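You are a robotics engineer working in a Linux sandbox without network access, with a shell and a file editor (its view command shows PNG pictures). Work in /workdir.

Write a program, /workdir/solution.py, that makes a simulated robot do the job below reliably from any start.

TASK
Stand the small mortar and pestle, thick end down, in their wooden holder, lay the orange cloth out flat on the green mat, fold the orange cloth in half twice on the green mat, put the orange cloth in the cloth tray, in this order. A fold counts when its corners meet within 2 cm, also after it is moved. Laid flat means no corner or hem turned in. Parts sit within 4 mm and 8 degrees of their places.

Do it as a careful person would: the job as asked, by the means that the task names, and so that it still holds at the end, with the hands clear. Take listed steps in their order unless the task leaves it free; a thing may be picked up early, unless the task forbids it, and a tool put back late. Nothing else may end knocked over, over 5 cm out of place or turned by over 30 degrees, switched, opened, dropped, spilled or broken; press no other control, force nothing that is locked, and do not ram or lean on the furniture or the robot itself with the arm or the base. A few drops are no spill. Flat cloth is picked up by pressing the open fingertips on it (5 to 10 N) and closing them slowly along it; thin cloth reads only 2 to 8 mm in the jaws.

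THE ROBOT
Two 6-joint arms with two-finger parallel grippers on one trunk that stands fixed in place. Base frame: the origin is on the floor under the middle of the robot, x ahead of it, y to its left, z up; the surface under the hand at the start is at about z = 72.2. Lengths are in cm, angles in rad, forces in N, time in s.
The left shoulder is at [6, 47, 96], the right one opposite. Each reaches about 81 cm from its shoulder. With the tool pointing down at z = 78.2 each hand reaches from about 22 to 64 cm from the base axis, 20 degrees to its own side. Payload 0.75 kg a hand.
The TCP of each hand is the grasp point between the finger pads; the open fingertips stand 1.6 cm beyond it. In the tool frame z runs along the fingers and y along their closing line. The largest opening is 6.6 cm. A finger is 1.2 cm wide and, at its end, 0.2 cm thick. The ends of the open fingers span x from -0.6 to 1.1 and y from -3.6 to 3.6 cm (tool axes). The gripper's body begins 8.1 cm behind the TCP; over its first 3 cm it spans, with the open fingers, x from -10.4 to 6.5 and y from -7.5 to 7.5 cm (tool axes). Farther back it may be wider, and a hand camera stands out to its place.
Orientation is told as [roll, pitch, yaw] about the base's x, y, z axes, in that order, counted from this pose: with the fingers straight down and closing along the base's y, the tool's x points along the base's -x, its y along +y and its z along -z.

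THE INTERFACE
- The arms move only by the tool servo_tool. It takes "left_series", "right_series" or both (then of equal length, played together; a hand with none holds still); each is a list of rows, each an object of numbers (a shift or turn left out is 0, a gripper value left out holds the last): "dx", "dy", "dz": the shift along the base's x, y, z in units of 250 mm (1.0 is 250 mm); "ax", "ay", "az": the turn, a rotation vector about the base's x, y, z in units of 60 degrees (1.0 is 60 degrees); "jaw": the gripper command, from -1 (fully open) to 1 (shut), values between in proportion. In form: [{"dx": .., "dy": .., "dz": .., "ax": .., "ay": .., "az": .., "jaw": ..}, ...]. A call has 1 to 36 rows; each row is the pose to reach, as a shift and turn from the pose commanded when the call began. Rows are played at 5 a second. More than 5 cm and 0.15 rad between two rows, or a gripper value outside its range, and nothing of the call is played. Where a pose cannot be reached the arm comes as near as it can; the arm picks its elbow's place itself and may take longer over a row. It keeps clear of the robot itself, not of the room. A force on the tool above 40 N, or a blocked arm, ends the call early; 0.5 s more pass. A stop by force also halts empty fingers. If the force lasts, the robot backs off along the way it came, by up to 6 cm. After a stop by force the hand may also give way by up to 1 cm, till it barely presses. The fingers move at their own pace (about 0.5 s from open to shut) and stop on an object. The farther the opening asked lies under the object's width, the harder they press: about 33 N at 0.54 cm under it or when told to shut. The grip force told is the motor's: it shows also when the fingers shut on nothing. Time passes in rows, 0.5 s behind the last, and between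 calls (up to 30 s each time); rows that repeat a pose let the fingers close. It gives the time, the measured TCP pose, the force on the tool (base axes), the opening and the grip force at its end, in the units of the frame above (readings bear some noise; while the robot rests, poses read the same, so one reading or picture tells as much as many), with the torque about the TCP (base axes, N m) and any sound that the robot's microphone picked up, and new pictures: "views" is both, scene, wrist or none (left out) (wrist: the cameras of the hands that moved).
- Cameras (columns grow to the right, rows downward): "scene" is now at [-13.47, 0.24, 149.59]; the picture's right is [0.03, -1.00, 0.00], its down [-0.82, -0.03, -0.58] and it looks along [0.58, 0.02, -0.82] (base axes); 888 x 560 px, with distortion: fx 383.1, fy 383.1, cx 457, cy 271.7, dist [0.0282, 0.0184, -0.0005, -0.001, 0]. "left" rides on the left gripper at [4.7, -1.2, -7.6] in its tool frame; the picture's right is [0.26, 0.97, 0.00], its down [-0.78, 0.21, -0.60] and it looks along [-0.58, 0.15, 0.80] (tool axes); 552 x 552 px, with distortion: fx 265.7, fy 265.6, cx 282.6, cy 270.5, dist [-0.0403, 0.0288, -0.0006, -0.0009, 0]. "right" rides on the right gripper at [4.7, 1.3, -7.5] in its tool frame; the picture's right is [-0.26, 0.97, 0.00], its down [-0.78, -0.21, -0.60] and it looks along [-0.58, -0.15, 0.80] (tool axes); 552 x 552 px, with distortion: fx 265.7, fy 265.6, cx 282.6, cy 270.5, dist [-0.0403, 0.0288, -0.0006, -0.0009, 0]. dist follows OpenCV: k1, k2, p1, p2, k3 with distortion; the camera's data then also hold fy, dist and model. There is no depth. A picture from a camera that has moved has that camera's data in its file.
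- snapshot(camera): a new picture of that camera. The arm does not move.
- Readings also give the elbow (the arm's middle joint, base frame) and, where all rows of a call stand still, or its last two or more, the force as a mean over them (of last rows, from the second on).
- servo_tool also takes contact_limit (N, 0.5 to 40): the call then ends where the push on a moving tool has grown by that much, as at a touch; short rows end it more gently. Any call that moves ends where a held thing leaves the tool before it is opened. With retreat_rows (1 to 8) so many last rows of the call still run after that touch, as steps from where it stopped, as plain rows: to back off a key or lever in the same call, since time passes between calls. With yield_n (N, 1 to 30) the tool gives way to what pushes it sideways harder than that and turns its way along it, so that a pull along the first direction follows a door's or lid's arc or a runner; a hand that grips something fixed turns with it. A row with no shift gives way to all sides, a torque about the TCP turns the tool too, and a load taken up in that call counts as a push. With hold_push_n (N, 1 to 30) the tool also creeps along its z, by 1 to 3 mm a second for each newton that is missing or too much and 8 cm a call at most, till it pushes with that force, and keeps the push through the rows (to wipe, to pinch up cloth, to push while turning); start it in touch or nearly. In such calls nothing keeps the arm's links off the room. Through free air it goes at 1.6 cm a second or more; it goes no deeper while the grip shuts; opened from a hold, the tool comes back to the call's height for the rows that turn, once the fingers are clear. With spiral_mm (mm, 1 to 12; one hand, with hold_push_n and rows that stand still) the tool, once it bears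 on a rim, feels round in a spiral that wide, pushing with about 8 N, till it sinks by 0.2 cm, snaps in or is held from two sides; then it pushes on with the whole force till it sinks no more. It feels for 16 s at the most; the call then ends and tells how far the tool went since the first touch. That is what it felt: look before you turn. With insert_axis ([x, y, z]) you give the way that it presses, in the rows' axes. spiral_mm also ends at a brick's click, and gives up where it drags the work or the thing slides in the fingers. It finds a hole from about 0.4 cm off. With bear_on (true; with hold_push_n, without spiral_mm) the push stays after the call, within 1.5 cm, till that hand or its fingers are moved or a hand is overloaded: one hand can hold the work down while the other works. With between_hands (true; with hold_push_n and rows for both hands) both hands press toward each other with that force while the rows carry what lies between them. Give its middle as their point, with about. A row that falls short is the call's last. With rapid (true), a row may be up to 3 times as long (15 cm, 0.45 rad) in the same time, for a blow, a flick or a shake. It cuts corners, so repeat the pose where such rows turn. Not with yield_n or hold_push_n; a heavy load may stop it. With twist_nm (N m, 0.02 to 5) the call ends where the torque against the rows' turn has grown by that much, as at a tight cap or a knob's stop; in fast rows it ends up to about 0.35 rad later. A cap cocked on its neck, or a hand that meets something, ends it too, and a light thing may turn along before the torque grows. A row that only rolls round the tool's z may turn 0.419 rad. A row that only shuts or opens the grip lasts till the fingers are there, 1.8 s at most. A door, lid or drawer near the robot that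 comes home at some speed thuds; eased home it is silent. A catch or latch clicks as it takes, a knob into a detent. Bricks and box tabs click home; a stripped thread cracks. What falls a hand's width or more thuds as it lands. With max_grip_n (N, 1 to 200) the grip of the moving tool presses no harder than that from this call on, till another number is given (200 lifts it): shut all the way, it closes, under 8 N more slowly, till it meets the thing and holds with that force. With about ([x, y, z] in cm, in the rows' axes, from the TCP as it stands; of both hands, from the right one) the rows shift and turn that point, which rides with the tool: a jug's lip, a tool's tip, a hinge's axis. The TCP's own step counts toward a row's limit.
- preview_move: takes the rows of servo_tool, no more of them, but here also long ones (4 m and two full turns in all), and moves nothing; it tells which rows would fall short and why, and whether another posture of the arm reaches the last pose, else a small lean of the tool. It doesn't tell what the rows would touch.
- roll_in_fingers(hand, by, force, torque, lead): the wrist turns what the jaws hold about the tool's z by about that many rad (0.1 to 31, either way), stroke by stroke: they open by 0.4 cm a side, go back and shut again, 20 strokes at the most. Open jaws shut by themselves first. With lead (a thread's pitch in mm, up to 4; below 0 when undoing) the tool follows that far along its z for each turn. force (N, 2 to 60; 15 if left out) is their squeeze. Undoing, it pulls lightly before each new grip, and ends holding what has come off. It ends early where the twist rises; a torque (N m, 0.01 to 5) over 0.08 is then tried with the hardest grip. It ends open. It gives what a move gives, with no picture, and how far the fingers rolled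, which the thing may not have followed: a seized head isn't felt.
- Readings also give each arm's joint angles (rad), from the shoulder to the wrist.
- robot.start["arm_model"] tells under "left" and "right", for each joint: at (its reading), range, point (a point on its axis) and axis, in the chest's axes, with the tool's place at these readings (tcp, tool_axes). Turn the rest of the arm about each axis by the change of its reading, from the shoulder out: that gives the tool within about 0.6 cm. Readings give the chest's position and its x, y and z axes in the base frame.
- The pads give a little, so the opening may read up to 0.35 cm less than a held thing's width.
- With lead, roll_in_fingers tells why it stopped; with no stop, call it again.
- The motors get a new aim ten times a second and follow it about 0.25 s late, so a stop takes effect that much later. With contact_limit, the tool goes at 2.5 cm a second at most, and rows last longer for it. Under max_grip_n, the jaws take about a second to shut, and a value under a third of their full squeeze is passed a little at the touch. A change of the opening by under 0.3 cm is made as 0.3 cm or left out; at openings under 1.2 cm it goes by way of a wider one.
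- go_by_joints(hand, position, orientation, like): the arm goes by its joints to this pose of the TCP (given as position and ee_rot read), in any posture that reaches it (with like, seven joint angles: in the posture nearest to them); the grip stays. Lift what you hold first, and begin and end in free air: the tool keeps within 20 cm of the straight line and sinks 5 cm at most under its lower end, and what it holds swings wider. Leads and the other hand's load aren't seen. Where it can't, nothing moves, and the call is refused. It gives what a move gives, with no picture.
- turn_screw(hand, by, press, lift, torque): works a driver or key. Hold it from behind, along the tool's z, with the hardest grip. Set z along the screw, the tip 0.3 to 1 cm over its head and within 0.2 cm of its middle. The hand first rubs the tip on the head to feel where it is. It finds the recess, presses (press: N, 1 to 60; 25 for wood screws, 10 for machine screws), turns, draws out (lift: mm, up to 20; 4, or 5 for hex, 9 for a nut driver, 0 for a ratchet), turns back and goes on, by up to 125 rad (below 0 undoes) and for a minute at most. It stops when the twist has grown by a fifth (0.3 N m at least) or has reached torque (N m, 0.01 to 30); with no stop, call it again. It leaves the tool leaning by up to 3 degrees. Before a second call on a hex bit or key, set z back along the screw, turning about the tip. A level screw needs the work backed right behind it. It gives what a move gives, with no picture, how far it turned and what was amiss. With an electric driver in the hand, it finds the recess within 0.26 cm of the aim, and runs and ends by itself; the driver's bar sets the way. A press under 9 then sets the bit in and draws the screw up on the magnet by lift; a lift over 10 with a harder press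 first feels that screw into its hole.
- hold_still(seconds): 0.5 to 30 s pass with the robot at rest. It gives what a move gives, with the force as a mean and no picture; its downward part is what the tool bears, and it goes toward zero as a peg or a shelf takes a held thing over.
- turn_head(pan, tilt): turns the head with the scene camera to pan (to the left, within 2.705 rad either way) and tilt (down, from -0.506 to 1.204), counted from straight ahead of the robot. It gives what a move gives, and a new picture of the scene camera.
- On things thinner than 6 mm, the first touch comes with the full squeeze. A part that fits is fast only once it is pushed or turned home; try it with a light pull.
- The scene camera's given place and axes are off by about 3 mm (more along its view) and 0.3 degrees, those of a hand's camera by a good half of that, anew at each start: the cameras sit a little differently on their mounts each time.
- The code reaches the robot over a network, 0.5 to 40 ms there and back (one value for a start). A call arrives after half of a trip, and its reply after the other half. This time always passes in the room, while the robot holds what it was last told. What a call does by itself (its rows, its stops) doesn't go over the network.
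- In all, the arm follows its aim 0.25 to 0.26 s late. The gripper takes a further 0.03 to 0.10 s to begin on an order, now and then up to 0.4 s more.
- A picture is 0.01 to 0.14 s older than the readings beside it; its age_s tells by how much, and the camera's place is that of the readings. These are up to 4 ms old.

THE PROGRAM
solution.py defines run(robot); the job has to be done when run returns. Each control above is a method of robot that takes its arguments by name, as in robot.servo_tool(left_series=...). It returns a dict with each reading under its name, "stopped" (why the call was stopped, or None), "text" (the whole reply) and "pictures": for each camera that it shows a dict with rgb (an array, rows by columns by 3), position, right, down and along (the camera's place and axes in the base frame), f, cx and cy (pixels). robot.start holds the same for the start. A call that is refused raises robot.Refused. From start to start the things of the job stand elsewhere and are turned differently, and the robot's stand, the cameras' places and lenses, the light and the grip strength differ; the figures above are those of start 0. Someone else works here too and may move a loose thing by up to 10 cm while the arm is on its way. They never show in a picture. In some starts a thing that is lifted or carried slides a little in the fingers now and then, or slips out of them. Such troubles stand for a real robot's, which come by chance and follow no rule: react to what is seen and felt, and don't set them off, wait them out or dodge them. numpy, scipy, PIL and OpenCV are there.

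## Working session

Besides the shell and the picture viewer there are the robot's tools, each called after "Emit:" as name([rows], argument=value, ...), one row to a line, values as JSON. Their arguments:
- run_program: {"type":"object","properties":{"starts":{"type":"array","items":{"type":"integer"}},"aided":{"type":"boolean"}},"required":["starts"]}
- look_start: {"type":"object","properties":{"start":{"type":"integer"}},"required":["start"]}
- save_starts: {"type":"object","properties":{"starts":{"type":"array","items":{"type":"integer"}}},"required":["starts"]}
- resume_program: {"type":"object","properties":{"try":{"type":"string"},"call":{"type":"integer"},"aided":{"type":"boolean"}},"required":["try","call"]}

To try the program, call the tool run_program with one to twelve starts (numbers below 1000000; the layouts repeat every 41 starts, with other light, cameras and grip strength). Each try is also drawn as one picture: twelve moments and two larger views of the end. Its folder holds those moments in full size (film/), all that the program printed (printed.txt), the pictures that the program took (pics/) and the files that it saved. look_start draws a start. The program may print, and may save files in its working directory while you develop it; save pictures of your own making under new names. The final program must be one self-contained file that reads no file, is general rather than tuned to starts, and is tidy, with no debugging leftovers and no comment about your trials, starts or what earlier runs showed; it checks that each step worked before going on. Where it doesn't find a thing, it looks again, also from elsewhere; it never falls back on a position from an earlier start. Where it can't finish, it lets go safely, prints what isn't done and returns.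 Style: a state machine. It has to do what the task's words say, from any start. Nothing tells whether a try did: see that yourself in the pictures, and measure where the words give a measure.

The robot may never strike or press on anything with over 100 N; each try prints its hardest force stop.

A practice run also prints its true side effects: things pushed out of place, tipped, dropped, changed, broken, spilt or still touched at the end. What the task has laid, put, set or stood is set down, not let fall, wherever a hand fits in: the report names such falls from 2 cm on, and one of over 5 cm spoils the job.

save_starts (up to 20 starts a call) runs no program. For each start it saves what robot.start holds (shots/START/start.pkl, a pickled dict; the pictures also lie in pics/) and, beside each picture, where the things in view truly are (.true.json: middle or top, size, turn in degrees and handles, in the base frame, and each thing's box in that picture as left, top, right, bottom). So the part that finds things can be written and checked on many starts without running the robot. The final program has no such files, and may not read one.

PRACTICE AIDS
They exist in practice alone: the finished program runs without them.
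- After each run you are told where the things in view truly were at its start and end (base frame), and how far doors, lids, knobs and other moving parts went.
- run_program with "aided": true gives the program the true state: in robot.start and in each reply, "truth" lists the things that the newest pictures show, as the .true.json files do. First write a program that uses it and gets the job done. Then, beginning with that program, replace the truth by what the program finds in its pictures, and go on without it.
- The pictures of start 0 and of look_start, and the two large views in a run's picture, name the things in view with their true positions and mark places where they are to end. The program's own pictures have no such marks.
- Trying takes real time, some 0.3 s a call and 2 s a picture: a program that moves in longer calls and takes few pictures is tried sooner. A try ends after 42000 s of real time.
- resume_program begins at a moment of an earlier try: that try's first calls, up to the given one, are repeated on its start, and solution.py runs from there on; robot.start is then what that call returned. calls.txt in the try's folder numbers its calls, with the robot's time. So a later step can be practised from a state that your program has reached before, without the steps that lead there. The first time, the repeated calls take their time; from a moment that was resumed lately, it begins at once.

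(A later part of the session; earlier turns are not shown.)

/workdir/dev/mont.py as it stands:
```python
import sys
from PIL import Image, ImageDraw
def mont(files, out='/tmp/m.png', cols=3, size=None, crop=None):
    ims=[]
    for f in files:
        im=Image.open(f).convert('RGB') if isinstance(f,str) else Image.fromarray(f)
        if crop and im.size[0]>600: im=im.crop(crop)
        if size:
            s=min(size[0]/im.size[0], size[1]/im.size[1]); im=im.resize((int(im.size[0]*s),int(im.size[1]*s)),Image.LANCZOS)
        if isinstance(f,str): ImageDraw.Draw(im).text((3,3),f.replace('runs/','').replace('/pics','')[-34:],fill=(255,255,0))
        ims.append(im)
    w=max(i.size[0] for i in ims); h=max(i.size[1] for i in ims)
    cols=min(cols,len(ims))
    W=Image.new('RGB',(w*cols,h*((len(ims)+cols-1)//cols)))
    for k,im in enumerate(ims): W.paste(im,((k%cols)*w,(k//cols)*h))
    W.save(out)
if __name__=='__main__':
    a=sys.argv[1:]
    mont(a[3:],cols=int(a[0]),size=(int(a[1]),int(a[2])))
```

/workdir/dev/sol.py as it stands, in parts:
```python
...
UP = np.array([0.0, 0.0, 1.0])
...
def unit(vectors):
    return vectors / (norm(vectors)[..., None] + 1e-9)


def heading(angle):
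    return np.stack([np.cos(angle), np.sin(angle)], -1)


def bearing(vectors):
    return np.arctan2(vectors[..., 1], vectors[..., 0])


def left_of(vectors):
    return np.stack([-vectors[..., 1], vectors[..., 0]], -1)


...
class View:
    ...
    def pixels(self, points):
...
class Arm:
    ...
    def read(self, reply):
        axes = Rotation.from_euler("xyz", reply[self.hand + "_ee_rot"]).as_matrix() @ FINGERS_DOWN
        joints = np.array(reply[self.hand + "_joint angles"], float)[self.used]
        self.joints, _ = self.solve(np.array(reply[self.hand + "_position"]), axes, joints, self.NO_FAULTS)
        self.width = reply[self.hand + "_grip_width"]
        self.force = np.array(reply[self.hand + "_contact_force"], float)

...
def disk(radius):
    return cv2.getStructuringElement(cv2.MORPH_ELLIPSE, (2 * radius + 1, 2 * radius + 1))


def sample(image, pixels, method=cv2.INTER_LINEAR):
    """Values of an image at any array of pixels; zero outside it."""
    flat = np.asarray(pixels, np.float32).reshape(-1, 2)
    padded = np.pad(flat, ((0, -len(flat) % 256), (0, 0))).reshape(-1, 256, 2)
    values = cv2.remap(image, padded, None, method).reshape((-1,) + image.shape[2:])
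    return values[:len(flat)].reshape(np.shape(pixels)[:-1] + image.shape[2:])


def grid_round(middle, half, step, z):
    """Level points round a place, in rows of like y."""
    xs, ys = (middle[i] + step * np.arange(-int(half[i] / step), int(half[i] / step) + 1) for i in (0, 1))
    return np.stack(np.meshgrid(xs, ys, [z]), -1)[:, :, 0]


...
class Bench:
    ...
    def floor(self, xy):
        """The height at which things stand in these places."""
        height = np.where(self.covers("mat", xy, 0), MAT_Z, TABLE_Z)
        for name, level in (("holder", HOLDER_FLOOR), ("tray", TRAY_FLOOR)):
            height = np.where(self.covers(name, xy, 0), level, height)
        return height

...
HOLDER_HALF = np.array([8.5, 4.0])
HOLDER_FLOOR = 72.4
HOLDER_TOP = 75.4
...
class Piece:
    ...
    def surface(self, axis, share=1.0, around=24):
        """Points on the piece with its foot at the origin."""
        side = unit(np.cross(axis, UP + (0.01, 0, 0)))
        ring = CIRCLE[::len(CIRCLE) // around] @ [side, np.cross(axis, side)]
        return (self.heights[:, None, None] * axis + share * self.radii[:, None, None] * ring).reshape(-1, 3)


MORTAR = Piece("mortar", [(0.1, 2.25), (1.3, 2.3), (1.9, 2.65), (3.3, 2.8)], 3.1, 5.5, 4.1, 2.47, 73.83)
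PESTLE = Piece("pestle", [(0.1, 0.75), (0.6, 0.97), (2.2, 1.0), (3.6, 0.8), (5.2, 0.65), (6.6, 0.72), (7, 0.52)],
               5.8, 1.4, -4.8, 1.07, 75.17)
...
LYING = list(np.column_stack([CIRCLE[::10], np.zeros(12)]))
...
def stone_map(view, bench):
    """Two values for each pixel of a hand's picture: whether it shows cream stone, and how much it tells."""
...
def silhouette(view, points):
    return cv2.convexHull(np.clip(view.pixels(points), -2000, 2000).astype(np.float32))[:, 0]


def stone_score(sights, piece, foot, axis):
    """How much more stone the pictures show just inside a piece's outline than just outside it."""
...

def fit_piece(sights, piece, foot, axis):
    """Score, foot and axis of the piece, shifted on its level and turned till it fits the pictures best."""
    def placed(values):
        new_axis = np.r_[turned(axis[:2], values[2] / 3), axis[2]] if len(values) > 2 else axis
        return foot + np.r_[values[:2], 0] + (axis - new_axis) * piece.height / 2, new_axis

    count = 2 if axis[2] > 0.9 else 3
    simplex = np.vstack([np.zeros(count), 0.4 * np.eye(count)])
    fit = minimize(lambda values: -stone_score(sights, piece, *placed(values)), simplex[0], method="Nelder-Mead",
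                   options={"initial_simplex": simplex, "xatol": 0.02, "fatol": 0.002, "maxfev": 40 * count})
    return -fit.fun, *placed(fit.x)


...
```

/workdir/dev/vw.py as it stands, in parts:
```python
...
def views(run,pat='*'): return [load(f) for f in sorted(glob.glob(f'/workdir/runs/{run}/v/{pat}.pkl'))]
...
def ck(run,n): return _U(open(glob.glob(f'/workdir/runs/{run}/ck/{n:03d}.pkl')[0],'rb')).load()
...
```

Emit:
run_program(starts=[0,2,9], aided=true)

```text
start 0: the program ran to its end; ended at 323 s after 282 calls; force stops 0; side effects: none; picture: runs/052_start0/film.png
truly, at the start (base frame, cm): small cream mortar middle [32.1, 36.3, 73.7], turned 0.0 degrees; small cream pestle middle [24.6, 53.8, 75.5], turned 50.0 degrees; orange cloth middle [47.8, 42.5, 74.2], its own corners [[53.9, 39.0, 72.4], [45.2, 35.8, 72.1], [47.1, 39.7, 79.6], [51.4, 54.2, 72.1]], 23% lying open; green mat top [41.5, 8.0, 72.2], turned -90.0 degrees; cloth tray top [45.0, -24.5, 72.4], turned -90.0 degrees; wooden mortar holder middle [28.0, -23.5, 73.7], turned -90.0 degrees; cloth tray middle [45.0, -24.5, 73.2], turned -90.0 degrees
truly, at the end (base frame, cm): small cream mortar middle [32.3, -19.9, 75.3], turned 4.0 degrees; small cream pestle middle [24.6, 53.8, 75.5], turned 50.0 degrees; orange cloth middle [47.8, 42.5, 74.2], its own corners [[53.9, 39.0, 72.4], [45.2, 35.8, 72.1], [47.1, 39.7, 79.6], [51.4, 54.2, 72.1]], 23% lying open; green mat top [41.5, 8.0, 72.2], turned -90.0 degrees; cloth tray top [45.3, -24.5, 72.4], turned -90.0 degrees; wooden mortar holder middle [28.0, -23.5, 73.7], turned -90.0 degrees; cloth tray middle [45.3, -24.5, 73.2], turned -90.0 degrees

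start 2: the program ran to its end; ended at 242 s after 184 calls; force stops 0; side effects: none; picture: runs/052_start2/film.png
truly, at the start (base frame, cm): small cream mortar middle [27.3, 23.6, 73.7], turned -104.0 degrees; small cream pestle middle [28.9, 34.0, 75.5], turned -71.0 degrees; orange cloth middle [34.4, 29.0, 74.3], its own corners [[40.5, 27.0, 72.3], [33.2, 20.1, 72.1], [30.8, 25.4, 75.9], [38.0, 41.0, 72.2]], 20% lying open; green mat top [36.5, -7.0, 72.2], turned -90.0 degrees; cloth tray top [40.0, -39.5, 72.4], turned -90.0 degrees; wooden mortar holder middle [23.0, -38.5, 73.7], turned -90.0 degrees
truly, at the end (base frame, cm): small cream mortar middle [22.9, -34.4, 74.5], turned -119.0 degrees; small cream pestle middle [22.8, -43.3, 76.3], turned -82.0 degrees; orange cloth middle [34.4, 29.0, 74.3], its own corners [[40.5, 27.0, 72.3], [33.2, 20.1, 72.1], [30.8, 25.4, 75.9], [38.0, 41.0, 72.2]], 20% lying open; green mat top [36.5, -7.0, 72.2], turned -90.0 degrees; cloth tray top [40.0, -39.5, 72.4], turned -90.0 degrees; wooden mortar holder middle [22.9, -38.5, 73.7], turned -90.0 degrees; cloth tray middle [40.0, -39.5, 73.2], turned -90.0 degrees

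start 9: the program ran to its end; ended at 169 s after 131 calls; force stops 0; side effects: none; picture: runs/052_start9/film.png
truly, at the start (base frame, cm): small cream mortar middle [31.2, 35.5, 73.7], turned -95.0 degrees; small cream pestle middle [24.6, 34.8, 75.5], turned -112.0 degrees; orange cloth middle [47.7, 41.5, 73.9], its own corners [[53.8, 38.5, 72.3], [44.0, 34.8, 72.1], [42.8, 40.3, 76.3], [53.7, 51.7, 72.1]], 20% lying open; green mat top [41.5, 8.0, 72.2], turned -90.0 degrees; cloth tray top [45.0, -24.5, 72.4], turned -90.0 degrees; wooden mortar holder middle [28.0, -23.5, 73.7], turned -90.0 degrees; cloth tray middle [45.0, -24.5, 73.2], turned -90.0 degrees
truly, at the end (base frame, cm): small cream mortar middle [28.0, -19.3, 74.5], turned -94.0 degrees; small cream pestle middle [27.8, -28.4, 76.3], turned -120.0 degrees; orange cloth middle [47.7, 41.5, 73.9], its own corners [[53.8, 38.5, 72.3], [44.0, 34.8, 72.1], [42.8, 40.3, 76.3], [53.7, 51.7, 72.1]], 20% lying open; green mat top [41.5, 8.0, 72.2], turned -90.0 degrees; cloth tray top [45.0, -24.5, 72.4], turned -90.0 degrees; wooden mortar holder middle [27.9, -23.6, 73.7], turned -90.0 degrees; cloth tray middle [45.0, -24.5, 73.2], turned -90.0 degrees
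```

```bash
cd /workdir; grep -v "seek_piece" runs/052_start9/log.txt | cut -c1-250; echo; grep -v "seek_piece\|checkpoint" runs/052_start0/log.txt | cut -c1-230 | head -40
```

```text
[0 t=0 r=0] checkpoint set_up
[27 t=33 r=35] checkpoint survey
[29 t=38 r=39]   find_holder   -> [[28.7, -23.69], 1.57] [([31.2, 35.5, 73.7], 0), ([24.6, 34.8, 75.5], 0), ([28.0, -23.5, 73.7], 0)]
[30 t=38 r=42]   find_tray   -> [[45.45, -24.87], -0.04] 
[31 t=38 r=44] LOOK 199 [[13.49, 18.12, 14.87, 18.36], [-2.81, -0.1, -3.09, -0.78]] ([[53.8, 38.5, 72.3], [44.0, 34.8, 72.1], [42.8, 40.3, 76.3], [53.7, 51.7, 72.1]], 0.2, 78.1)
[31 t=38 r=44] checkpoint find_piece
[35 t=43 r=48]   spot_pieces ['', '']  [29.2, 44.88] -> {'mortar': [[32.08, 35.54, 72.0], [0.0, 0.0, 1.0]], 'pestle': [[25.32, 34.76, 72.0], [0.0, 0.0, 1.0]]} [([31.2, 35.5, 73.7], 0), ([24.6, 34.8, 75.5], 0), ([28.0, -23.5, 73.7], 0)]
[39 t=47 r=53]   spot_pieces ['', '']  [25.32, 34.76] -> {'mortar': [[32.17, 35.49, 72.0], [0.0, 0.0, 1.0]], 'pestle': [[25.4, 34.71, 72.0], [0.0, 0.0, 1.0]]} [([31.2, 35.5, 73.7], 0), ([24.6, 34.8, 75.5], 0), ([28.0, -23.5, 73.7], 0)]
[43 t=50 r=58]   spot_pieces ['', '']  [32.17, 35.49] -> {'mortar': [[32.11, 35.47, 72.0], [0.0, 0.0, 1.0]], 'pestle': [[25.33, 34.79, 72.0], [0.0, 0.0, 1.0]]} [([31.2, 35.5, 73.7], 0), ([24.6, 34.8, 75.5], 0), ([28.0, -23.5, 73.7], 0)]
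[43 t=50 r=58] checkpoint move_piece
[44 t=50 r=58] TEXT every row is in reach
[44 t=50 r=58]   plan_transfer   left mortar [[32.11, 35.47, 72.0], [0.0, 0.0, 1.0]] [[28.0, 0.0, 72.2], [0.0, 0.0, 1.0]] -> [[32.11, 35.47, 73.8, -0.26, 0.0, 0.0], [28.0, 0.0, 74.0, -0.26, 0.0, 0.0]] 
[52 t=61 r=66]   pick_up  left mortar [32.11, 35.47, 73.8, -0.26, 0.0, 0.0] -> [-0.08, 0.0, 0.06] [5.41, 6.6]
[53 t=65 r=71]   convey   left mortar [28.08, -0.02, 73.94, -0.26, 0.0, 0.0] 1.74 -> None ([[0.09, 0.19, -0.51], [-0.13, 0.24, -0.43]], [5.41, 6.6])
[57 t=70 r=76]   lower  left [28.08, -0.02, 73.94, -0.26, 0.0, 0.0] -> 0.34 ([[0.14, -0.02, 0.49], [-0.13, 0.24, -0.43]], [5.41, 6.6])
[60 t=74 r=79] checkpoint find_piece
[65 t=82 r=87]   spot_pieces ['', '']  [28.14, -0.02] -> {'mortar': [[27.94, -0.15, 72.2], [0.0, 0.0, 1.0]]} [([27.3, -0.1, 73.9], 0), ([24.6, 34.8, 75.5], 0), ([28.0, -23.5, 73.7], 0)]
[65 t=82 r=87] checkpoint move_piece
[66 t=82 r=87] TEXT every row is in reach
[66 t=82 r=87]   plan_transfer   right mortar [[27.94, -0.15, 72.2], [0.0, 0.0, 1.0]] [[28.7, -19.59, 72.4], [0.0, 0.0, 1.0]] -> [[27.94, -0.15, 74.0, 0.26, 0.0, 0.0], [28.7, -19.59, 74.2, 0.26, 0.0, 0.0]] 
[73 t=91 r=94]   pick_up  right mortar [27.94, -0.15, 74.0, 0.26, 0.0, 0.0] -> [-0.03, -0.0, -0.02] [6.6, 5.41]
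[74 t=94 r=97]   convey   right mortar [33.31, -19.69, 79.22, 0.26, 0.0, 0.0] 1.82 -> None ([[-0.06, -0.19, 0.85], [-0.11, -0.01, 0.21]], [6.6, 5.41])
[75 t=94 r=98]   find_hollow  [28.7, -19.59, 72.4] 1.6 2.47 73.83 -> [0.93, [28.7, -19.43]] [([32.5, -19.6, 79.2], 0), ([24.6, 34.8, 75.5], 0), ([28.0, -23.5, 73.7], 0)]
[76 t=95 r=99]   convey   right mortar [28.73, -19.42, 74.22, 0.26, 0.0, 0.0] 1.82 -> None ([[-0.06, -0.19, 0.85], [0.1, 0.09, 0.18]], [6.6, 5.41])
[78 t=99 r=103] STOPPED stopped in row 12 (right hand): the force on the tool changed by as much as was asked; the commanded pose now lies on the row's line, as far along as the tool got
[79 t=100 r=105] STOPPED stopped in row 3 (right hand): the force on the tool changed by as much as was asked; the commanded pose now lies on the row's line, as far along as the tool got
[79 t=100 r=105]   lower  right [28.73, -19.42, 74.22, 0.26, 0.0, 0.0] -> 0.47 ([[-0.05, -0.19, 0.86], [0.0, 0.0, 0.0]], [6.6, 5.41])
[82 t=104 r=108] checkpoint find_piece
[86 t=107 r=113]   spot_pieces ['', '']  [28.79, -19.22] -> {'mortar': [[28.77, -19.08, 72.4], [0.0, 0.0, 1.0]]} [([28.1, -19.1, 74.5], 0), ([24.6, 34.8, 75.5], 0), ([28.0, -23.5, 73.7], 0)]
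[86 t=107 r=113] checkpoint find_piece
[91 t=114 r=119]   spot_pieces ['', '']  [25.33, 34.79] -> {'pestle': [[25.4, 34.72, 72.0], [0.0, 0.0, 1.0]]} [([28.1, -19.1, 74.5], 0), ([24.6, 34.8, 75.5], 0), ([28.0, -23.5, 73.7], 0)]
[91 t=114 r=119] checkpoint move_piece
[92 t=114 r=119] TEXT every row is in reach
[92 t=114 r=119]   plan_transfer   left pestle [[25.4, 34.72, 72.0], [0.0, 0.0, 1.0]] [[28.0, 0.0, 72.2], [0.0, 0.0, 1.0]] -> [[25.4, 34.72, 76.5, -0.26, 0.0, 0.0], [28.0, 0.0, 76.7, -0.26, 0.0, 0.0]] 
[96 t=121 r=124]   pick_up  left pestle [25.4, 34.72, 76.5, -0.26, 0.0, 0.0] -> [0.07, 0.0, 0.08] [1.26, 6.6]
[97 t=124 r=129]   convey   left pestle [27.93, 0.02, 76.62, -0.26, 0.0, 0.0] 4.42 -> None ([[0.02, 0.29, -0.39], [-0.05, 0.28, 0.26]], [1.26, 6.6])
[99 t=126 r=130] STOPPED stopped in row 2 (left hand): the force on the tool changed by as much as was asked; the commanded pose now lies on the row's line, as far along as the tool got
[100 t=127 r=131] STOPPED stopped in row 2 (left hand): the force on the tool changed by as much as was asked; the commanded pose now lies on the row's line, as far along as the tool got
[100 t=127 r=131]   lower  left [27.93, 0.02, 76.62, -0.26, 0.0, 0.0] -> 1.23 ([[0.0, 0.0, 0.0], [-0.05, 0.28, 0.28]], [1.26, 6.6])
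[103 t=131 r=135] checkpoint find_piece
[108 t=139 r=143]   spot_pieces ['', '']  [27.99, -0.04] -> {'pestle': [[28.01, -0.28, 72.2], [0.0, 0.0, 1.0]]} [([28.1, -19.1, 74.5], 0), ([27.3, -0.2, 75.7], 0), ([28.0, -23.5, 73.7], 0)]
[108 t=139 r=143] checkpoint move_piece
[109 t=139 r=144] TEXT every row is in reach
[109 t=139 r=144]   plan_transfer   right pestle [[28.01, -0.28, 72.2], [0.0, 0.0, 1.0]] [[28.7, -28.33, 72.4], [0.0, 0.0, 1.0]] -> [[28.01, -0.28, 76.7, 0.26, 0.0, 0.0], [28.7, -28.33, 76.9, 0.26, 0.0, 0.0]] 
[118 t=150 r=152]   pick_up  right pestle [28.01, -0.28, 76.7, 0.26, 0.0, 0.0] -> [-0.02, 0.0, -0.07] [4.05, 1.26]
[119 t=153 r=156]   convey   right pestle [33.31, -28.43, 81.97, 0.26, 0.0, 0.0] 4.57 -> None ([[-0.03, -0.35, 0.97], [-0.2, 0.01, -0.01]], [4.05, 1.26])
[120 t=153 r=157]   find_hollow  [28.7, -28.33, 72.4] 1.6 1.07 75.17 -> [0.99, [28.66, -28.37]] [([28.1, -19.1, 74.5], 0), ([32.4, -28.4, 81.0], 1), ([28.0, -23.5, 73.7], 0)]
[121 t=155 r=158]   convey   right pestle [28.67, -28.37, 76.97, 0.26, 0.0, 0.0] 4.57 -> None ([[-0.03, -0.35, 0.97], [-0.02, -0.05, 0.08]], [4.05, 1.26])
[122 t=158 r=162] STOPPED stopped in row 12 (right hand): the force on the tool changed by as much as was asked; the commanded pose now lies on the row's line, as far along as the tool got
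[123 t=159 r=163] STOPPED stopped in row 2 (right hand): the force on the tool changed by as much as was asked; the commanded pose now lies on the row's line, as far along as the tool got
[123 t=159 r=163]   lower  right [28.67, -28.37, 76.97, 0.26, 0.0, 0.0] -> 0.25 ([[-0.02, -0.35, 0.98], [0.0, 0.0, 0.0]], [4.05, 1.26])
[126 t=163 r=166] checkpoint find_piece
[130 t=167 r=171]   spot_pieces ['', '']  [28.59, -28.49] -> {'mortar': [[28.69, -19.5, 72.4], [0.0, 0.0, 1.0]], 'pestle': [[28.58, -28.42, 72.4], [0.0, 0.0, 1.0]]} [([28.0, -19.3, 74.5], 0), ([27.8, -28.4, 76.3], 0), ([27.9, -23.6, 73.7], 0)]
[130 t=167 r=171] checkpoint find_piece
[130 t=167 r=171] checkpoint judge_cloth
[131 t=169 r=173] end

[29 t=37 r=37]   find_holder   -> [[28.92, -23.37], 1.57] [([32.1, 36.3, 73.7], 0), ([24.6, 53.8, 75.5], 0), ([28.0, -23.5, 73.7], 0)]
[30 t=37 r=40]   find_tray   -> [[45.05, -23.92], 0.04] 
[31 t=37 r=41] LOOK 221 [[17.35, 21.19, 14.21, 19.71], [-0.37, -6.56, -0.52, -4.28]] ([[53.9, 39.0, 72.4], [45.2, 35.8, 72.1], [47.1, 39.7, 79.6], [51.4, 54.2, 72.1]], 0.23, 79.6)
[35 t=42 r=46]   spot_pieces ['', '']  [28.55, 45.08] -> {'mortar': [[32.19, 36.43, 72.0], [0.0, 0.0, 1.0]], 'pestle': [[24.71, 53.86, 72.0], [0.0, 0.0, 1.0]]} [([32.1, 36.3, 73.7], 0), ([24.6, 53.8, 75.5], 0), ([28.0, -23.5, 73.7
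[39 t=46 r=50]   spot_pieces ['', '']  [24.71, 53.86] -> {'pestle': [[24.61, 53.87, 72.0], [0.0, 0.0, 1.0]]} [([32.1, 36.3, 73.7], 0), ([24.6, 53.8, 75.5], 0), ([28.0, -23.5, 73.7], 0)]
[43 t=50 r=55]   spot_pieces ['', '']  [32.19, 36.43] -> {'mortar': [[32.16, 36.37, 72.0], [0.0, 0.0, 1.0]]} [([32.1, 36.3, 73.7], 0), ([24.6, 53.8, 75.5], 0), ([28.0, -23.5, 73.7], 0)]
[44 t=50 r=55] TEXT every row is in reach
[44 t=50 r=55]   plan_transfer   left mortar [[32.16, 36.37, 72.0], [0.0, 0.0, 1.0]] [[28.0, 0.0, 72.2], [0.0, 0.0, 1.0]] -> [[32.16, 36.37, 73.8, -0.26, 0.0, 0.0], [28.0, 0.0, 74.0, -0.26, 0.0, 0.0]] 
[51 t=58 r=61]   pick_up  left mortar [32.16, 36.37, 73.8, -0.26, 0.0, 0.0] -> [-0.0, -0.0, -0.01] [5.35, 6.61]
[52 t=63 r=66]   convey   left mortar [28.0, -0.0, 74.01, -0.26, 0.0, 0.0] 1.81 -> None ([[0.2, 0.26, -0.5], [0.11, 0.2, -0.41]], [5.35, 6.61])
[57 t=68 r=72] STOPPED stopped in row 6 (left hand): the force on the tool changed by as much as was asked; the commanded pose now lies on the row's line, as far along as the tool got
[58 t=69 r=73] STOPPED stopped in row 3 (left hand): the force on the tool changed by as much as was asked; the commanded pose now lies on the row's line, as far along as the tool got
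[58 t=69 r=73]   lower  left [28.0, -0.0, 74.01, -0.26, 0.0, 0.0] -> 0.51 ([[0.0, 0.0, 0.0], [0.11, 0.2, -0.41]], [5.35, 6.61])
[66 t=81 r=83]   spot_pieces ['', '']  [28.03, -0.13] -> {'mortar': [[28.07, -0.2, 72.2], [0.0, 0.0, 1.0]]} [([28.0, -0.2, 73.9], 0), ([24.6, 53.8, 75.5], 0), ([28.0, -23.5, 73.7], 0)]
[67 t=81 r=84] TEXT every row is in reach
[67 t=81 r=84]   plan_transfer   right mortar [[28.07, -0.2, 72.2], [0.0, 0.0, 1.0]] [[28.92, -19.27, 72.4], [0.0, 0.0, 1.0]] -> [[28.07, -0.2, 74.0, 0.26, 0.0, 0.0], [28.92, -19.27, 74.2, 0.26, 0.0, 0.0]] 
[77 t=93 r=92]   pick_up  right mortar [28.07, -0.2, 74.0, 0.26, 0.0, 0.0] -> [0.09, -0.0, 0.0] [6.61, 5.35]
[78 t=95 r=95]   convey   right mortar [33.52, -19.42, 79.2, 0.26, 0.0, 0.0] 1.8 -> None ([[-0.15, -0.52, 0.85], [0.1, 0.19, 0.18]], [6.61, 5.35])
[79 t=95 r=96]   find_hollow  [28.92, -19.27, 72.4] 1.6 2.47 73.83 -> [0.63, [28.36, -19.27]] [([33.4, -19.3, 78.0], 0), ([24.6, 53.8, 75.5], 0), ([28.0, -23.5, 73.7], 0)]
[80 t=97 r=97] STOPPED stopped in row 5 (right hand): the held thing left the tool; the commanded pose is now the measured one
[80 t=97 r=97] TROUBLE the mortar slipped out of the fingers
[85 t=104 r=103]   find_holder   -> [[28.85, -23.37], 1.58] [([32.3, -19.9, 75.3], 28), ([24.6, 53.8, 75.5], 0), ([28.0, -23.5, 73.7], 0)]
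[86 t=104 r=106]   find_tray   -> [[45.3, -23.92], 0.04] 
[87 t=104 r=108] LOOK 221 [[17.19, 20.94, 13.93, 19.47], [-0.41, -6.25, -0.54, -4.03]] ([[53.9, 39.0, 72.4], [45.2, 35.8, 72.1], [47.1, 39.7, 79.6], [51.4, 54.2, 72.1]], 0.23, 79.6)
[91 t=110 r=113]   spot_pieces ['', '']  [29.09, -19.41] -> {'mortar': [[32.76, -20.09, 72.4], [0.0, 0.0, 1.0]]} [([32.3, -19.9, 75.3], 28), ([24.6, 53.8, 75.5], 0), ([28.0, -23.5, 73.7], 0)]
[95 t=113 r=117]   spot_pieces ['', '']  [32.76, -20.09] -> {} [([32.3, -19.9, 75.3], 28), ([24.6, 53.8, 75.5], 0), ([28.0, -23.5, 73.7], 0)]
[100 t=120 r=124]   spot_pieces ['', '']  [28.55, 45.08] -> {'pestle': [[24.67, 53.87, 72.0], [0.0, 0.0, 1.0]]} [([32.3, -19.9, 75.3], 28), ([24.6, 53.8, 75.5], 0), ([28.0, -23.5, 73.7], 0)]
[104 t=124 r=128]   spot_pieces ['', '']  [40.55, 45.08] -> {} [([32.3, -19.9, 75.3], 28), ([24.6, 53.8, 75.5], 0), ([28.0, -23.5, 73.7], 0)]
[108 t=128 r=133]   spot_pieces ['', '']  [51.55, 45.08] -> {} [([32.3, -19.9, 75.3], 28), ([24.6, 53.8, 75.5], 0), ([28.0, -23.5, 73.7], 0)]
[112 t=132 r=137]   spot_pieces ['', '']  [28.55, 20.08] -> {} [([32.3, -19.9, 75.3], 28), ([24.6, 53.8, 75.5], 0), ([28.0, -23.5, 73.7], 0)]
[116 t=136 r=142]   spot_pieces ['', '']  [40.55, 20.08] -> {} [([32.3, -19.9, 75.3], 28), ([24.6, 53.8, 75.5], 0), ([28.0, -23.5, 73.7], 0)]
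[120 t=140 r=146]   spot_pieces ['', '']  [51.55, 20.08] -> {} [([32.3, -19.9, 75.3], 28), ([24.6, 53.8, 75.5], 0), ([28.0, -23.5, 73.7], 0)]
[125 t=148 r=153]   spot_pieces ['', '']  [28.55, -3.92] -> {} [([32.3, -19.9, 75.3], 28), ([24.6, 53.8, 75.5], 0), ([28.0, -23.5, 73.7], 0)]
[129 t=152 r=158]   spot_pieces ['', '']  [40.55, -3.92] -> {} [([32.3, -19.9, 75.3], 28), ([24.6, 53.8, 75.5], 0), ([28.0, -23.5, 73.7], 0)]
[133 t=156 r=162]   spot_pieces ['', '']  [51.55, -3.92] -> {} [([32.3, -19.9, 75.3], 28), ([24.6, 53.8, 75.5], 0), ([28.0, -23.5, 73.7], 0)]
[137 t=161 r=167]   spot_pieces ['', '']  [28.55, -28.92] -> {'mortar': [[33.1, -19.97, 72.0], [0.0, 0.0, 1.0]]} [([32.3, -19.9, 75.3], 28), ([24.6, 53.8, 75.5], 0), ([28.0, -23.5, 73.7], 0)]
[141 t=165 r=173]   spot_pieces ['', '']  [33.1, -19.97] -> {} [([32.3, -19.9, 75.3], 28), ([24.6, 53.8, 75.5], 0), ([28.0, -23.5, 73.7], 0)]
[145 t=169 r=177]   spot_pieces ['', '']  [40.55, -28.92] -> {'pestle': [[34.6, -18.93, 72.0], [0.0, 0.0, 1.0]]} [([32.3, -19.9, 75.3], 28), ([24.6, 53.8, 75.5], 0), ([28.0, -23.5, 73.7], 0)]
[149 t=173 r=182]   spot_pieces ['', '']  [51.55, -28.92] -> {} [([32.3, -19.9, 75.3], 28), ([24.6, 53.8, 75.5], 0), ([28.0, -23.5, 73.7], 0)]
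[149 t=173 r=182] TROUBLE the mortar is not in sight
```

View /workdir/runs/052_start9/film.png

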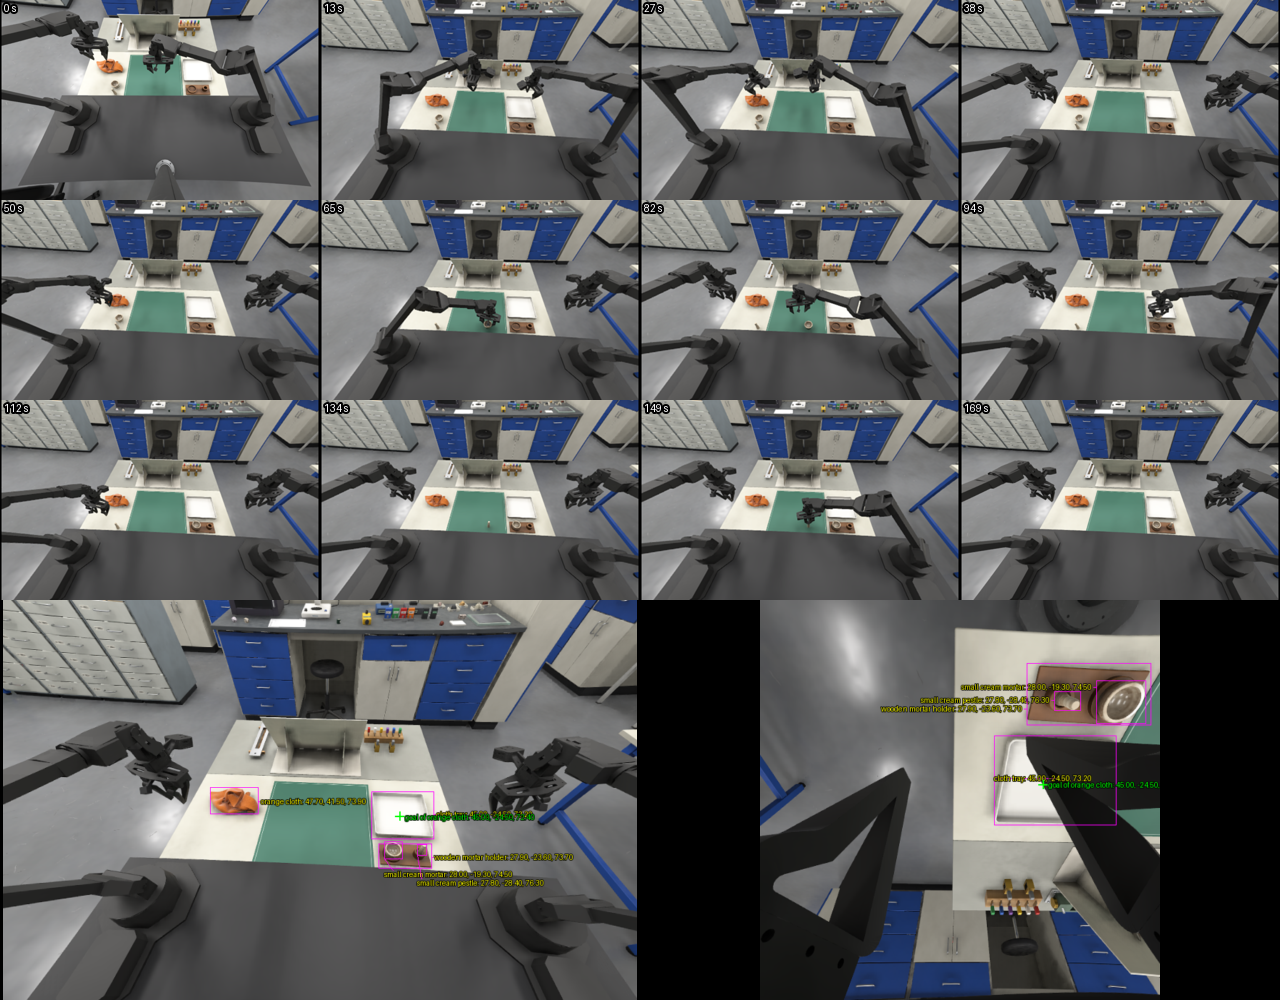

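```bash
cd /workdir; grep -E "STOP|TROUB|lower|pick_up|hollow|short" runs/052_start2/log.txt | cut -c1-200; python3 dev/vw.py 4 420 '052_start0:079*' '052_start9:075*' '052_start0:093*' '052_start0:095*' '052_start9:120*' '052_start9:128*' '052_start9:130*' '052_start9:106*'
```

```text
[50 t=60 r=68]   pick_up  left mortar [26.91, 23.82, 73.8, -0.06, 0.0, 0.0] -> [-0.07, -0.0, 0.1] [5.45, 6.61]
[53 t=65 r=75] STOPPED stopped in row 2 (left hand): the force on the tool changed by as much as was asked; the commanded pose now lies on the row's line, as far along as the tool got
[54 t=67 r=77]   lower  left [28.06, -0.02, 73.9, -0.26, 0.0, 0.0] -> 0.38 ([[-0.02, -0.05, 0.53], [0.03, 0.22, 0.49]], [5.45, 6.61])
[72 t=90 r=96] TROUBLE the mortar is not in the fingers
[89 t=113 r=121] TEXT right hand would fall short: row 1, 2, 3, 4, 5, 6 (row 1: the arm would meet the other arm; short by 12.4 cm and 0.436 rad; another posture of the arm reaches the last pose)
[90 t=113 r=121] TEXT right hand would fall short: row 1, 2, 3, 4, 5, 6 (row 1: the arm would meet the other arm; short by 13.1 cm and 0.349 rad; another posture of the arm reaches the last pose)
[91 t=113 r=122] TEXT right hand would fall short: row 1, 2, 3, 4 (row 1: the arm would meet the other arm; short by 13.1 cm and 0.332 rad; another posture of the arm reaches the last pose)
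[92 t=113 r=122] TEXT right hand would fall short: row 1, 2, 3, 4 (row 1: the arm would meet the other arm; short by 14.8 cm and 0.157 rad; another posture of the arm reaches the last pose)
[93 t=113 r=123] TEXT right hand would fall short: row 1, 2, 3, 4 (row 1: the arm would meet the other arm; short by 4.2 cm and 0.105 rad; another posture of the arm reaches the last pose)
[98 t=121 r=128]   pick_up  left mortar [35.18, 6.24, 74.0, -0.26, 0.0, 0.0] -> [-0.07, -0.0, 0.0] [5.42, 6.61]
[101 t=125 r=132] STOPPED stopped in row 1 (left hand): the force on the tool changed by as much as was asked; the commanded pose now lies on the row's line, as far along as the tool got
[102 t=127 r=134]   lower  left [28.06, -0.02, 74.0, -0.26, 0.0, 0.0] -> 0.13 ([[0.02, -0.05, 0.28], [-0.12, 0.24, -0.11]], [5.42, 6.61])
[118 t=148 r=151]   pick_up  right mortar [28.04, -0.25, 74.01, 0.26, -0.14, -0.04] -> [0.02, 0.0, 0.02] [6.58, 5.42]
[120 t=152 r=156]   find_hollow  [23.64, -33.83, 72.4] 1.6 2.47 73.83 -> [0.95, [23.36, -34.15]] [([28.6, -33.7, 79.2], 0), ([28.9, 34.0, 75.5], 0), ([23.0, -38.5, 73.7], 0)]
[125 t=159 r=164] STOPPED stopped in row 12 (right hand): the force on the tool changed by as much as was asked; the commanded pose now lies on the row's line, as far along as the tool got
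[126 t=160 r=166] STOPPED stopped in row 2 (right hand): the force on the tool changed by as much as was asked; the commanded pose now lies on the row's line, as far along as the tool got
[126 t=160 r=166]   lower  right [23.15, -34.2, 74.2, 0.26, -0.14, -0.04] -> 0.21 ([[-0.01, -0.71, 0.95], [0.0, 0.0, 0.0]], [6.58, 5.39])
[149 t=189 r=194]   pick_up  left pestle [28.5, 34.19, 76.5, -0.06, 0.0, 0.0] -> [-0.07, -0.0, -0.0] [1.25, 6.61]
[152 t=196 r=203] STOPPED stopped in row 2 (left hand): the force on the tool changed by as much as was asked; the commanded pose now lies on the row's line, as far along as the tool got
[153 t=197 r=204]   lower  left [28.07, -0.02, 76.7, -0.26, 0.0, 0.0] -> 0.5 ([[-0.2, 0.03, 0.65], [-0.06, -0.13, 0.02]], [1.25, 6.61])
[169 t=220 r=225]   pick_up  right pestle [27.81, 0.02, 76.7, 0.26, 0.0, 0.0] -> [0.06, -0.0, 0.1] [3.97, 1.25]
[171 t=224 r=230]   find_hollow  [23.11, -43.04, 72.4] 1.6 1.07 75.17 -> [0.99, [23.39, -43.2]] [([23.0, -34.4, 74.5], 0), ([27.1, -42.8, 81.3], 1), ([23.0, -38.5, 73.7], 0)]
[175 t=230 r=236] TEXT right hand out of reach, approached as far as the arm can: row 11 (row 11: the arm would meet the robot's body; short by 0.4 cm and 0.0 rad)
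[176 t=231 r=237] TEXT right hand out of reach, approached as far as the arm can: row 1 (row 1: the arm would meet the robot's body; short by 0.5 cm and 0.0 rad)
[176 t=231 r=237]   lower  right [23.33, -43.22, 76.8, 0.26, 0.0, 0.0] -> 0.47 ([[0.18, -0.36, 1.08], [0.0, 0.0, 0.0]], [3.97, 1.25])
```

View /tmp/m.png

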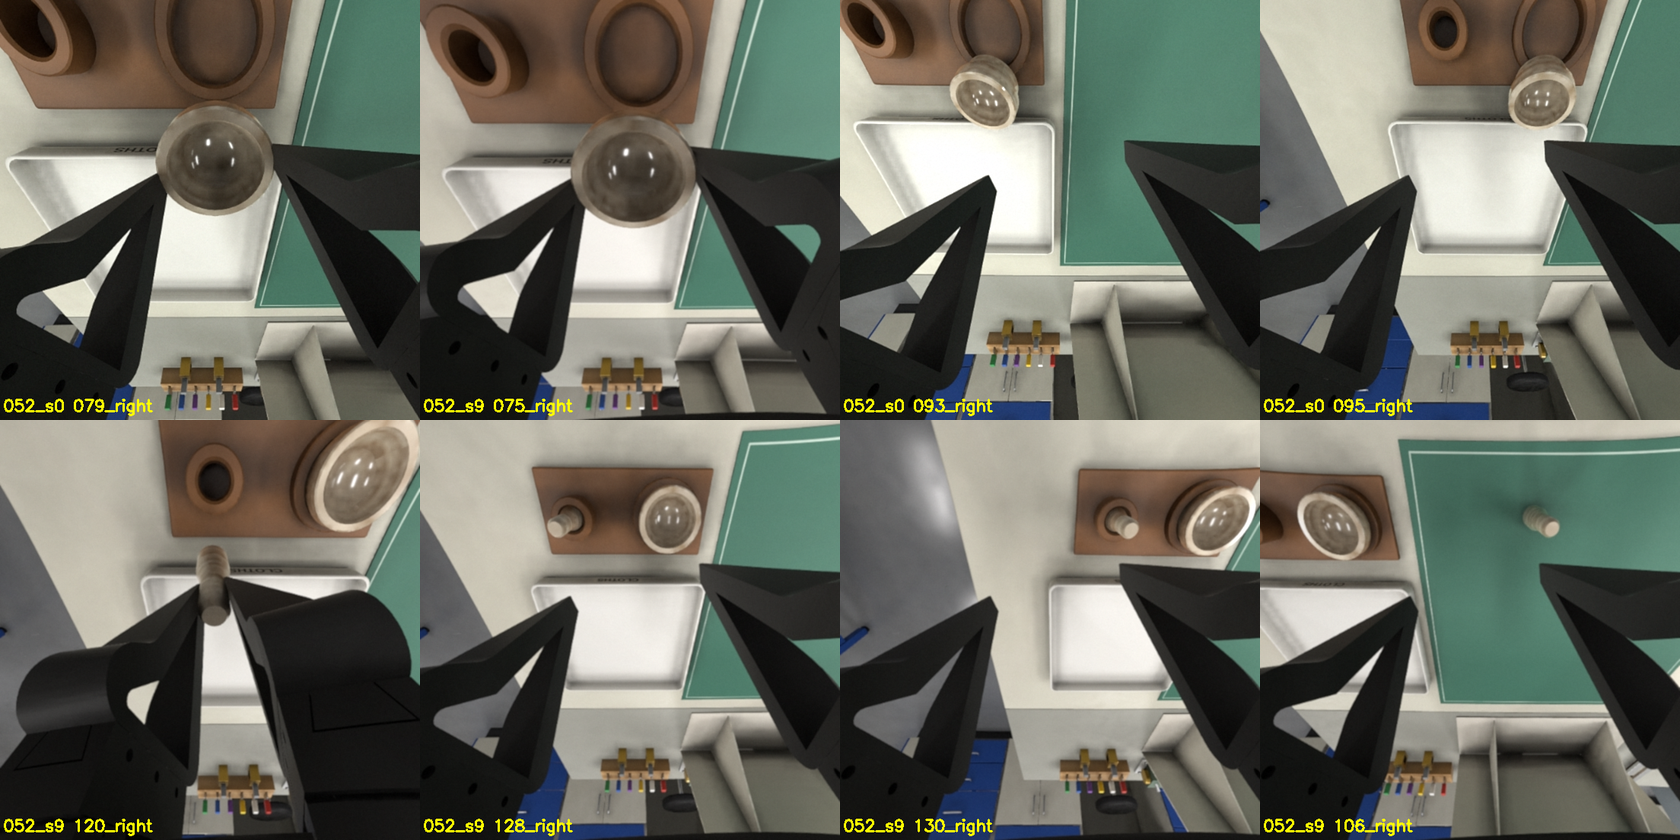

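```bash
cd /workdir; python3 - <<'E'
p='src/40_pieces.py'; s=open(p).read()
a=s.index('def fit_piece'); 
s=s[:a]+'''def fit_piece(sights, piece, foot, axis, freedoms):
    """Score, foot and axis of the piece, moved till it fits the pictures best.

    The freedoms count off: shifts along x and y, a turn on the level, a shift in height, and a tilt.
    """
    def placed(values):
        x, y, swing, z, tilt = np.pad(values, (0, 5 - len(values)))
        across = np.r_[left_of(heading(bearing(axis))), 0]
        new_axis = unit(axis + (swing * across + tilt * np.cross(across, axis)) / 3)
        return foot + (x, y, z) + (axis - new_axis) * piece.height / 2, new_axis

    simplex = np.vstack([np.zeros(freedoms), 0.2 * freedoms * np.eye(freedoms)])
    fit = minimize(lambda values: -stone_score(sights, piece, *placed(values)), simplex[0], method="Nelder-Mead",
                   options={"initial_simplex": simplex, "xatol": 0.02, "fatol": 0.002, "maxfev": 45 * freedoms})
    return -fit.fun, *placed(fit.x)


def seek_piece(sights, bench, piece, near, axes, freedoms, lift=0.0):
    """Score, foot and axis of the best fit round a place."""
    grid, guesses = grid_round(near, (13, 18), 0.5, 0.0), []
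    grid[..., 2] = bench.floor(grid) + lift
    for axis in axes:
        feet = grid + (1 - abs(axis[2])) * piece.radius * UP
        points = feet[:, :, None] + piece.surface(axis, 0.7, 4)
        sums = sum(sample(stone, view.pixels(points)).mean(2) for view, stone in sights)
        scores = cv2.GaussianBlur(sums[..., 0] / (sums[..., 1] + 0.2 * len(sights)), (0, 0), 0.6)
        peaks = (scores >= cv2.dilate(scores, disk(3))) & (scores > 0.25)
        guesses += [(score, foot, axis) for score, foot in zip(scores[peaks], feet[peaks])]
    guesses.sort(key=lambda guess: -guess[0])
    fits = [fit_piece(sights, piece, foot, axis, freedoms) for _, foot, axis in guesses[:4 + len(axes) // 2]]
    return max(fits, key=lambda fit: fit[0], default=(0.0, None, None))


def spot_pieces(views, bench, near):
    """Foot and axis of each piece that hand pictures show round a place: standing, lying, or leaning on something."""
    sights, found = [(view, stone_map(view, bench)) for view in views], {}
    for piece, fallen in ((MORTAR, [UP]), (PESTLE, LYING)):
        best = seek_piece(sights, bench, piece, near, [UP], 2)
        for freedoms, lift in ((3, 0.0), (5, 1.0)):
            if best[0] < 0.7:
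                other = seek_piece(sights, bench, piece, near, fallen, freedoms, lift)
                best = other if other[0] > best[0] + 0.15 else best
        score, foot, axis = best
        if score > 0.42:
            found[piece] = foot, axis
            for view, stone in sights:
                cv2.fillConvexPoly(stone, silhouette(view, foot + piece.surface(axis, 1.1)).astype(np.int32), 0)
    return found


'''
s=s.replace("HOLDER_FLOOR = 72.4","HOLDER_FLOOR = 72.8")
open(p,'w').write(s)
E
cat src/*.py > dev/sol.py; cd dev; cat > z.py <<'E'
from vw import *
import time
_s=sol.seek_piece
def sk(*a):
    r=_s(*a)
    if r[0]>0.2: print('     ',a[2].name,a[5],round(r[0],2),(r[1]+r[2]*a[2].height/2).round(1),r[2].round(2))
    return r
sol.seek_piece=sk
ims=[]
for r,ns,near in (('052_start0',(93,95),(32,-20)),('052_start0',(89,91),(29,-20)),('052_start0',(143,145),(40,-28)),('052_start9',(128,130),(28,-28)),('052_start2',(181,183),(23,-43))):
    job,_=ck(r,31); b=job.bench
    vs=[views(r,'%03d*'%n)[0] for n in ns]
    print(r,ns,[(t['centre'],t['tilt']) for t in vs[-1].truth if 'cream' in t['name']])
    t=time.time(); f=spot_pieces(vs,b,near); print('  ',round(time.time()-t,1))
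    for v in vs:
        im=v.rgb.copy()
        for p,(ft,ax) in f.items(): cv2.polylines(im,[silhouette(v,ft+p.surface(ax)).astype(np.int32)],True,(255,0,0),1)
        ims.append(np.vstack([im[:250],(stone_map(v,b)[:250,:,[0,0,1]]*(255,255,120)).astype(np.uint8)]))
mont(ims[:2]+ims[6:],cols=3)
E
python3 z.py
```

```text
052_start0 (93, 95) [([32.3, -19.9, 75.3], 28), ([24.6, 53.8, 75.5], 0)]
      mortar 2 0.42 [ 33.1 -20.   73.6] [0. 0. 1.]
      mortar 3 0.42 [ 33.1 -20.   73.6] [ 0.   -0.05  1.  ]
      mortar 5 0.77 [ 32.4 -19.9  75.4] [ 0.47 -0.14  0.87]
      pestle 3 0.34 [ 30.3 -20.6  73. ] [-1.   -0.07  0.  ]
      pestle 5 0.36 [ 30.2 -20.6  73.7] [-0.95 -0.04 -0.3 ]
   1.6
052_start0 (89, 91) [([32.3, -19.9, 75.3], 28), ([24.6, 53.8, 75.5], 0)]
      mortar 2 0.58 [ 32.6 -20.1  74.4] [0. 0. 1.]
      mortar 3 0.58 [ 32.6 -20.1  74.4] [0. 0. 1.]
      mortar 5 0.76 [ 32.3 -19.9  75.4] [ 0.43 -0.07  0.9 ]
      pestle 2 0.22 [ 27.5 -20.6  76.3] [0. 0. 1.]
      pestle 3 0.33 [ 30.2 -20.7  73. ] [-1.    0.02  0.  ]
      pestle 5 0.34 [ 29.9 -20.6  73.8] [-0.94 -0.06 -0.34]
   1.7
052_start0 (143, 145) [([32.3, -19.9, 75.3], 28), ([24.6, 53.8, 75.5], 0)]
      mortar 2 0.3 [ 33.  -20.   73.6] [0. 0. 1.]
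      mortar 3 0.32 [ 32.9 -20.1  73.6] [0.   0.18 0.98]
      mortar 5 0.31 [ 33.1 -20.2  74.9] [-0.02  0.09  1.  ]
      pestle 2 0.47 [ 34.6 -18.9  75.5] [0. 0. 1.]
      pestle 3 0.32 [ 33.6 -17.4  73.4] [-0.47  0.88  0.  ]
      pestle 5 0.63 [ 33.9 -17.8  71.9] [-0.29  0.58 -0.76]
   1.6
052_start9 (128, 130) [([28.0, -19.3, 74.5], 0), ([27.8, -28.4, 76.3], 0)]
      mortar 2 0.5 [ 28.6 -19.4  74.4] [0. 0. 1.]
      mortar 3 0.57 [ 28.6 -19.4  74.4] [0.   0.34 0.94]
      mortar 5 0.69 [ 28.4 -19.4  76. ] [ 0.06 -0.07  1.  ]
      pestle 2 0.71 [ 28.5 -28.5  76.3] [0. 0. 1.]
   0.5
052_start2 (181, 183) [([22.9, -34.4, 74.5], 0), ([22.8, -43.3, 76.3], 0)]
      mortar 2 0.58 [ 23.2 -34.4  74.4] [0. 0. 1.]
      mortar 3 0.57 [ 23.2 -34.4  74.4] [0.   0.06 1.  ]
      mortar 5 0.61 [ 23.  -34.6  76.3] [-0.    0.11  0.99]
      pestle 2 0.67 [ 23.3 -43.2  76.3] [0. 0. 1.]
      pestle 3 0.38 [ 16.6 -40.1  73. ] [ 0.05 -1.    0.  ]
      pestle 5 0.44 [ 16.8 -40.   74.9] [0.06 0.99 0.11]
   1.9
```

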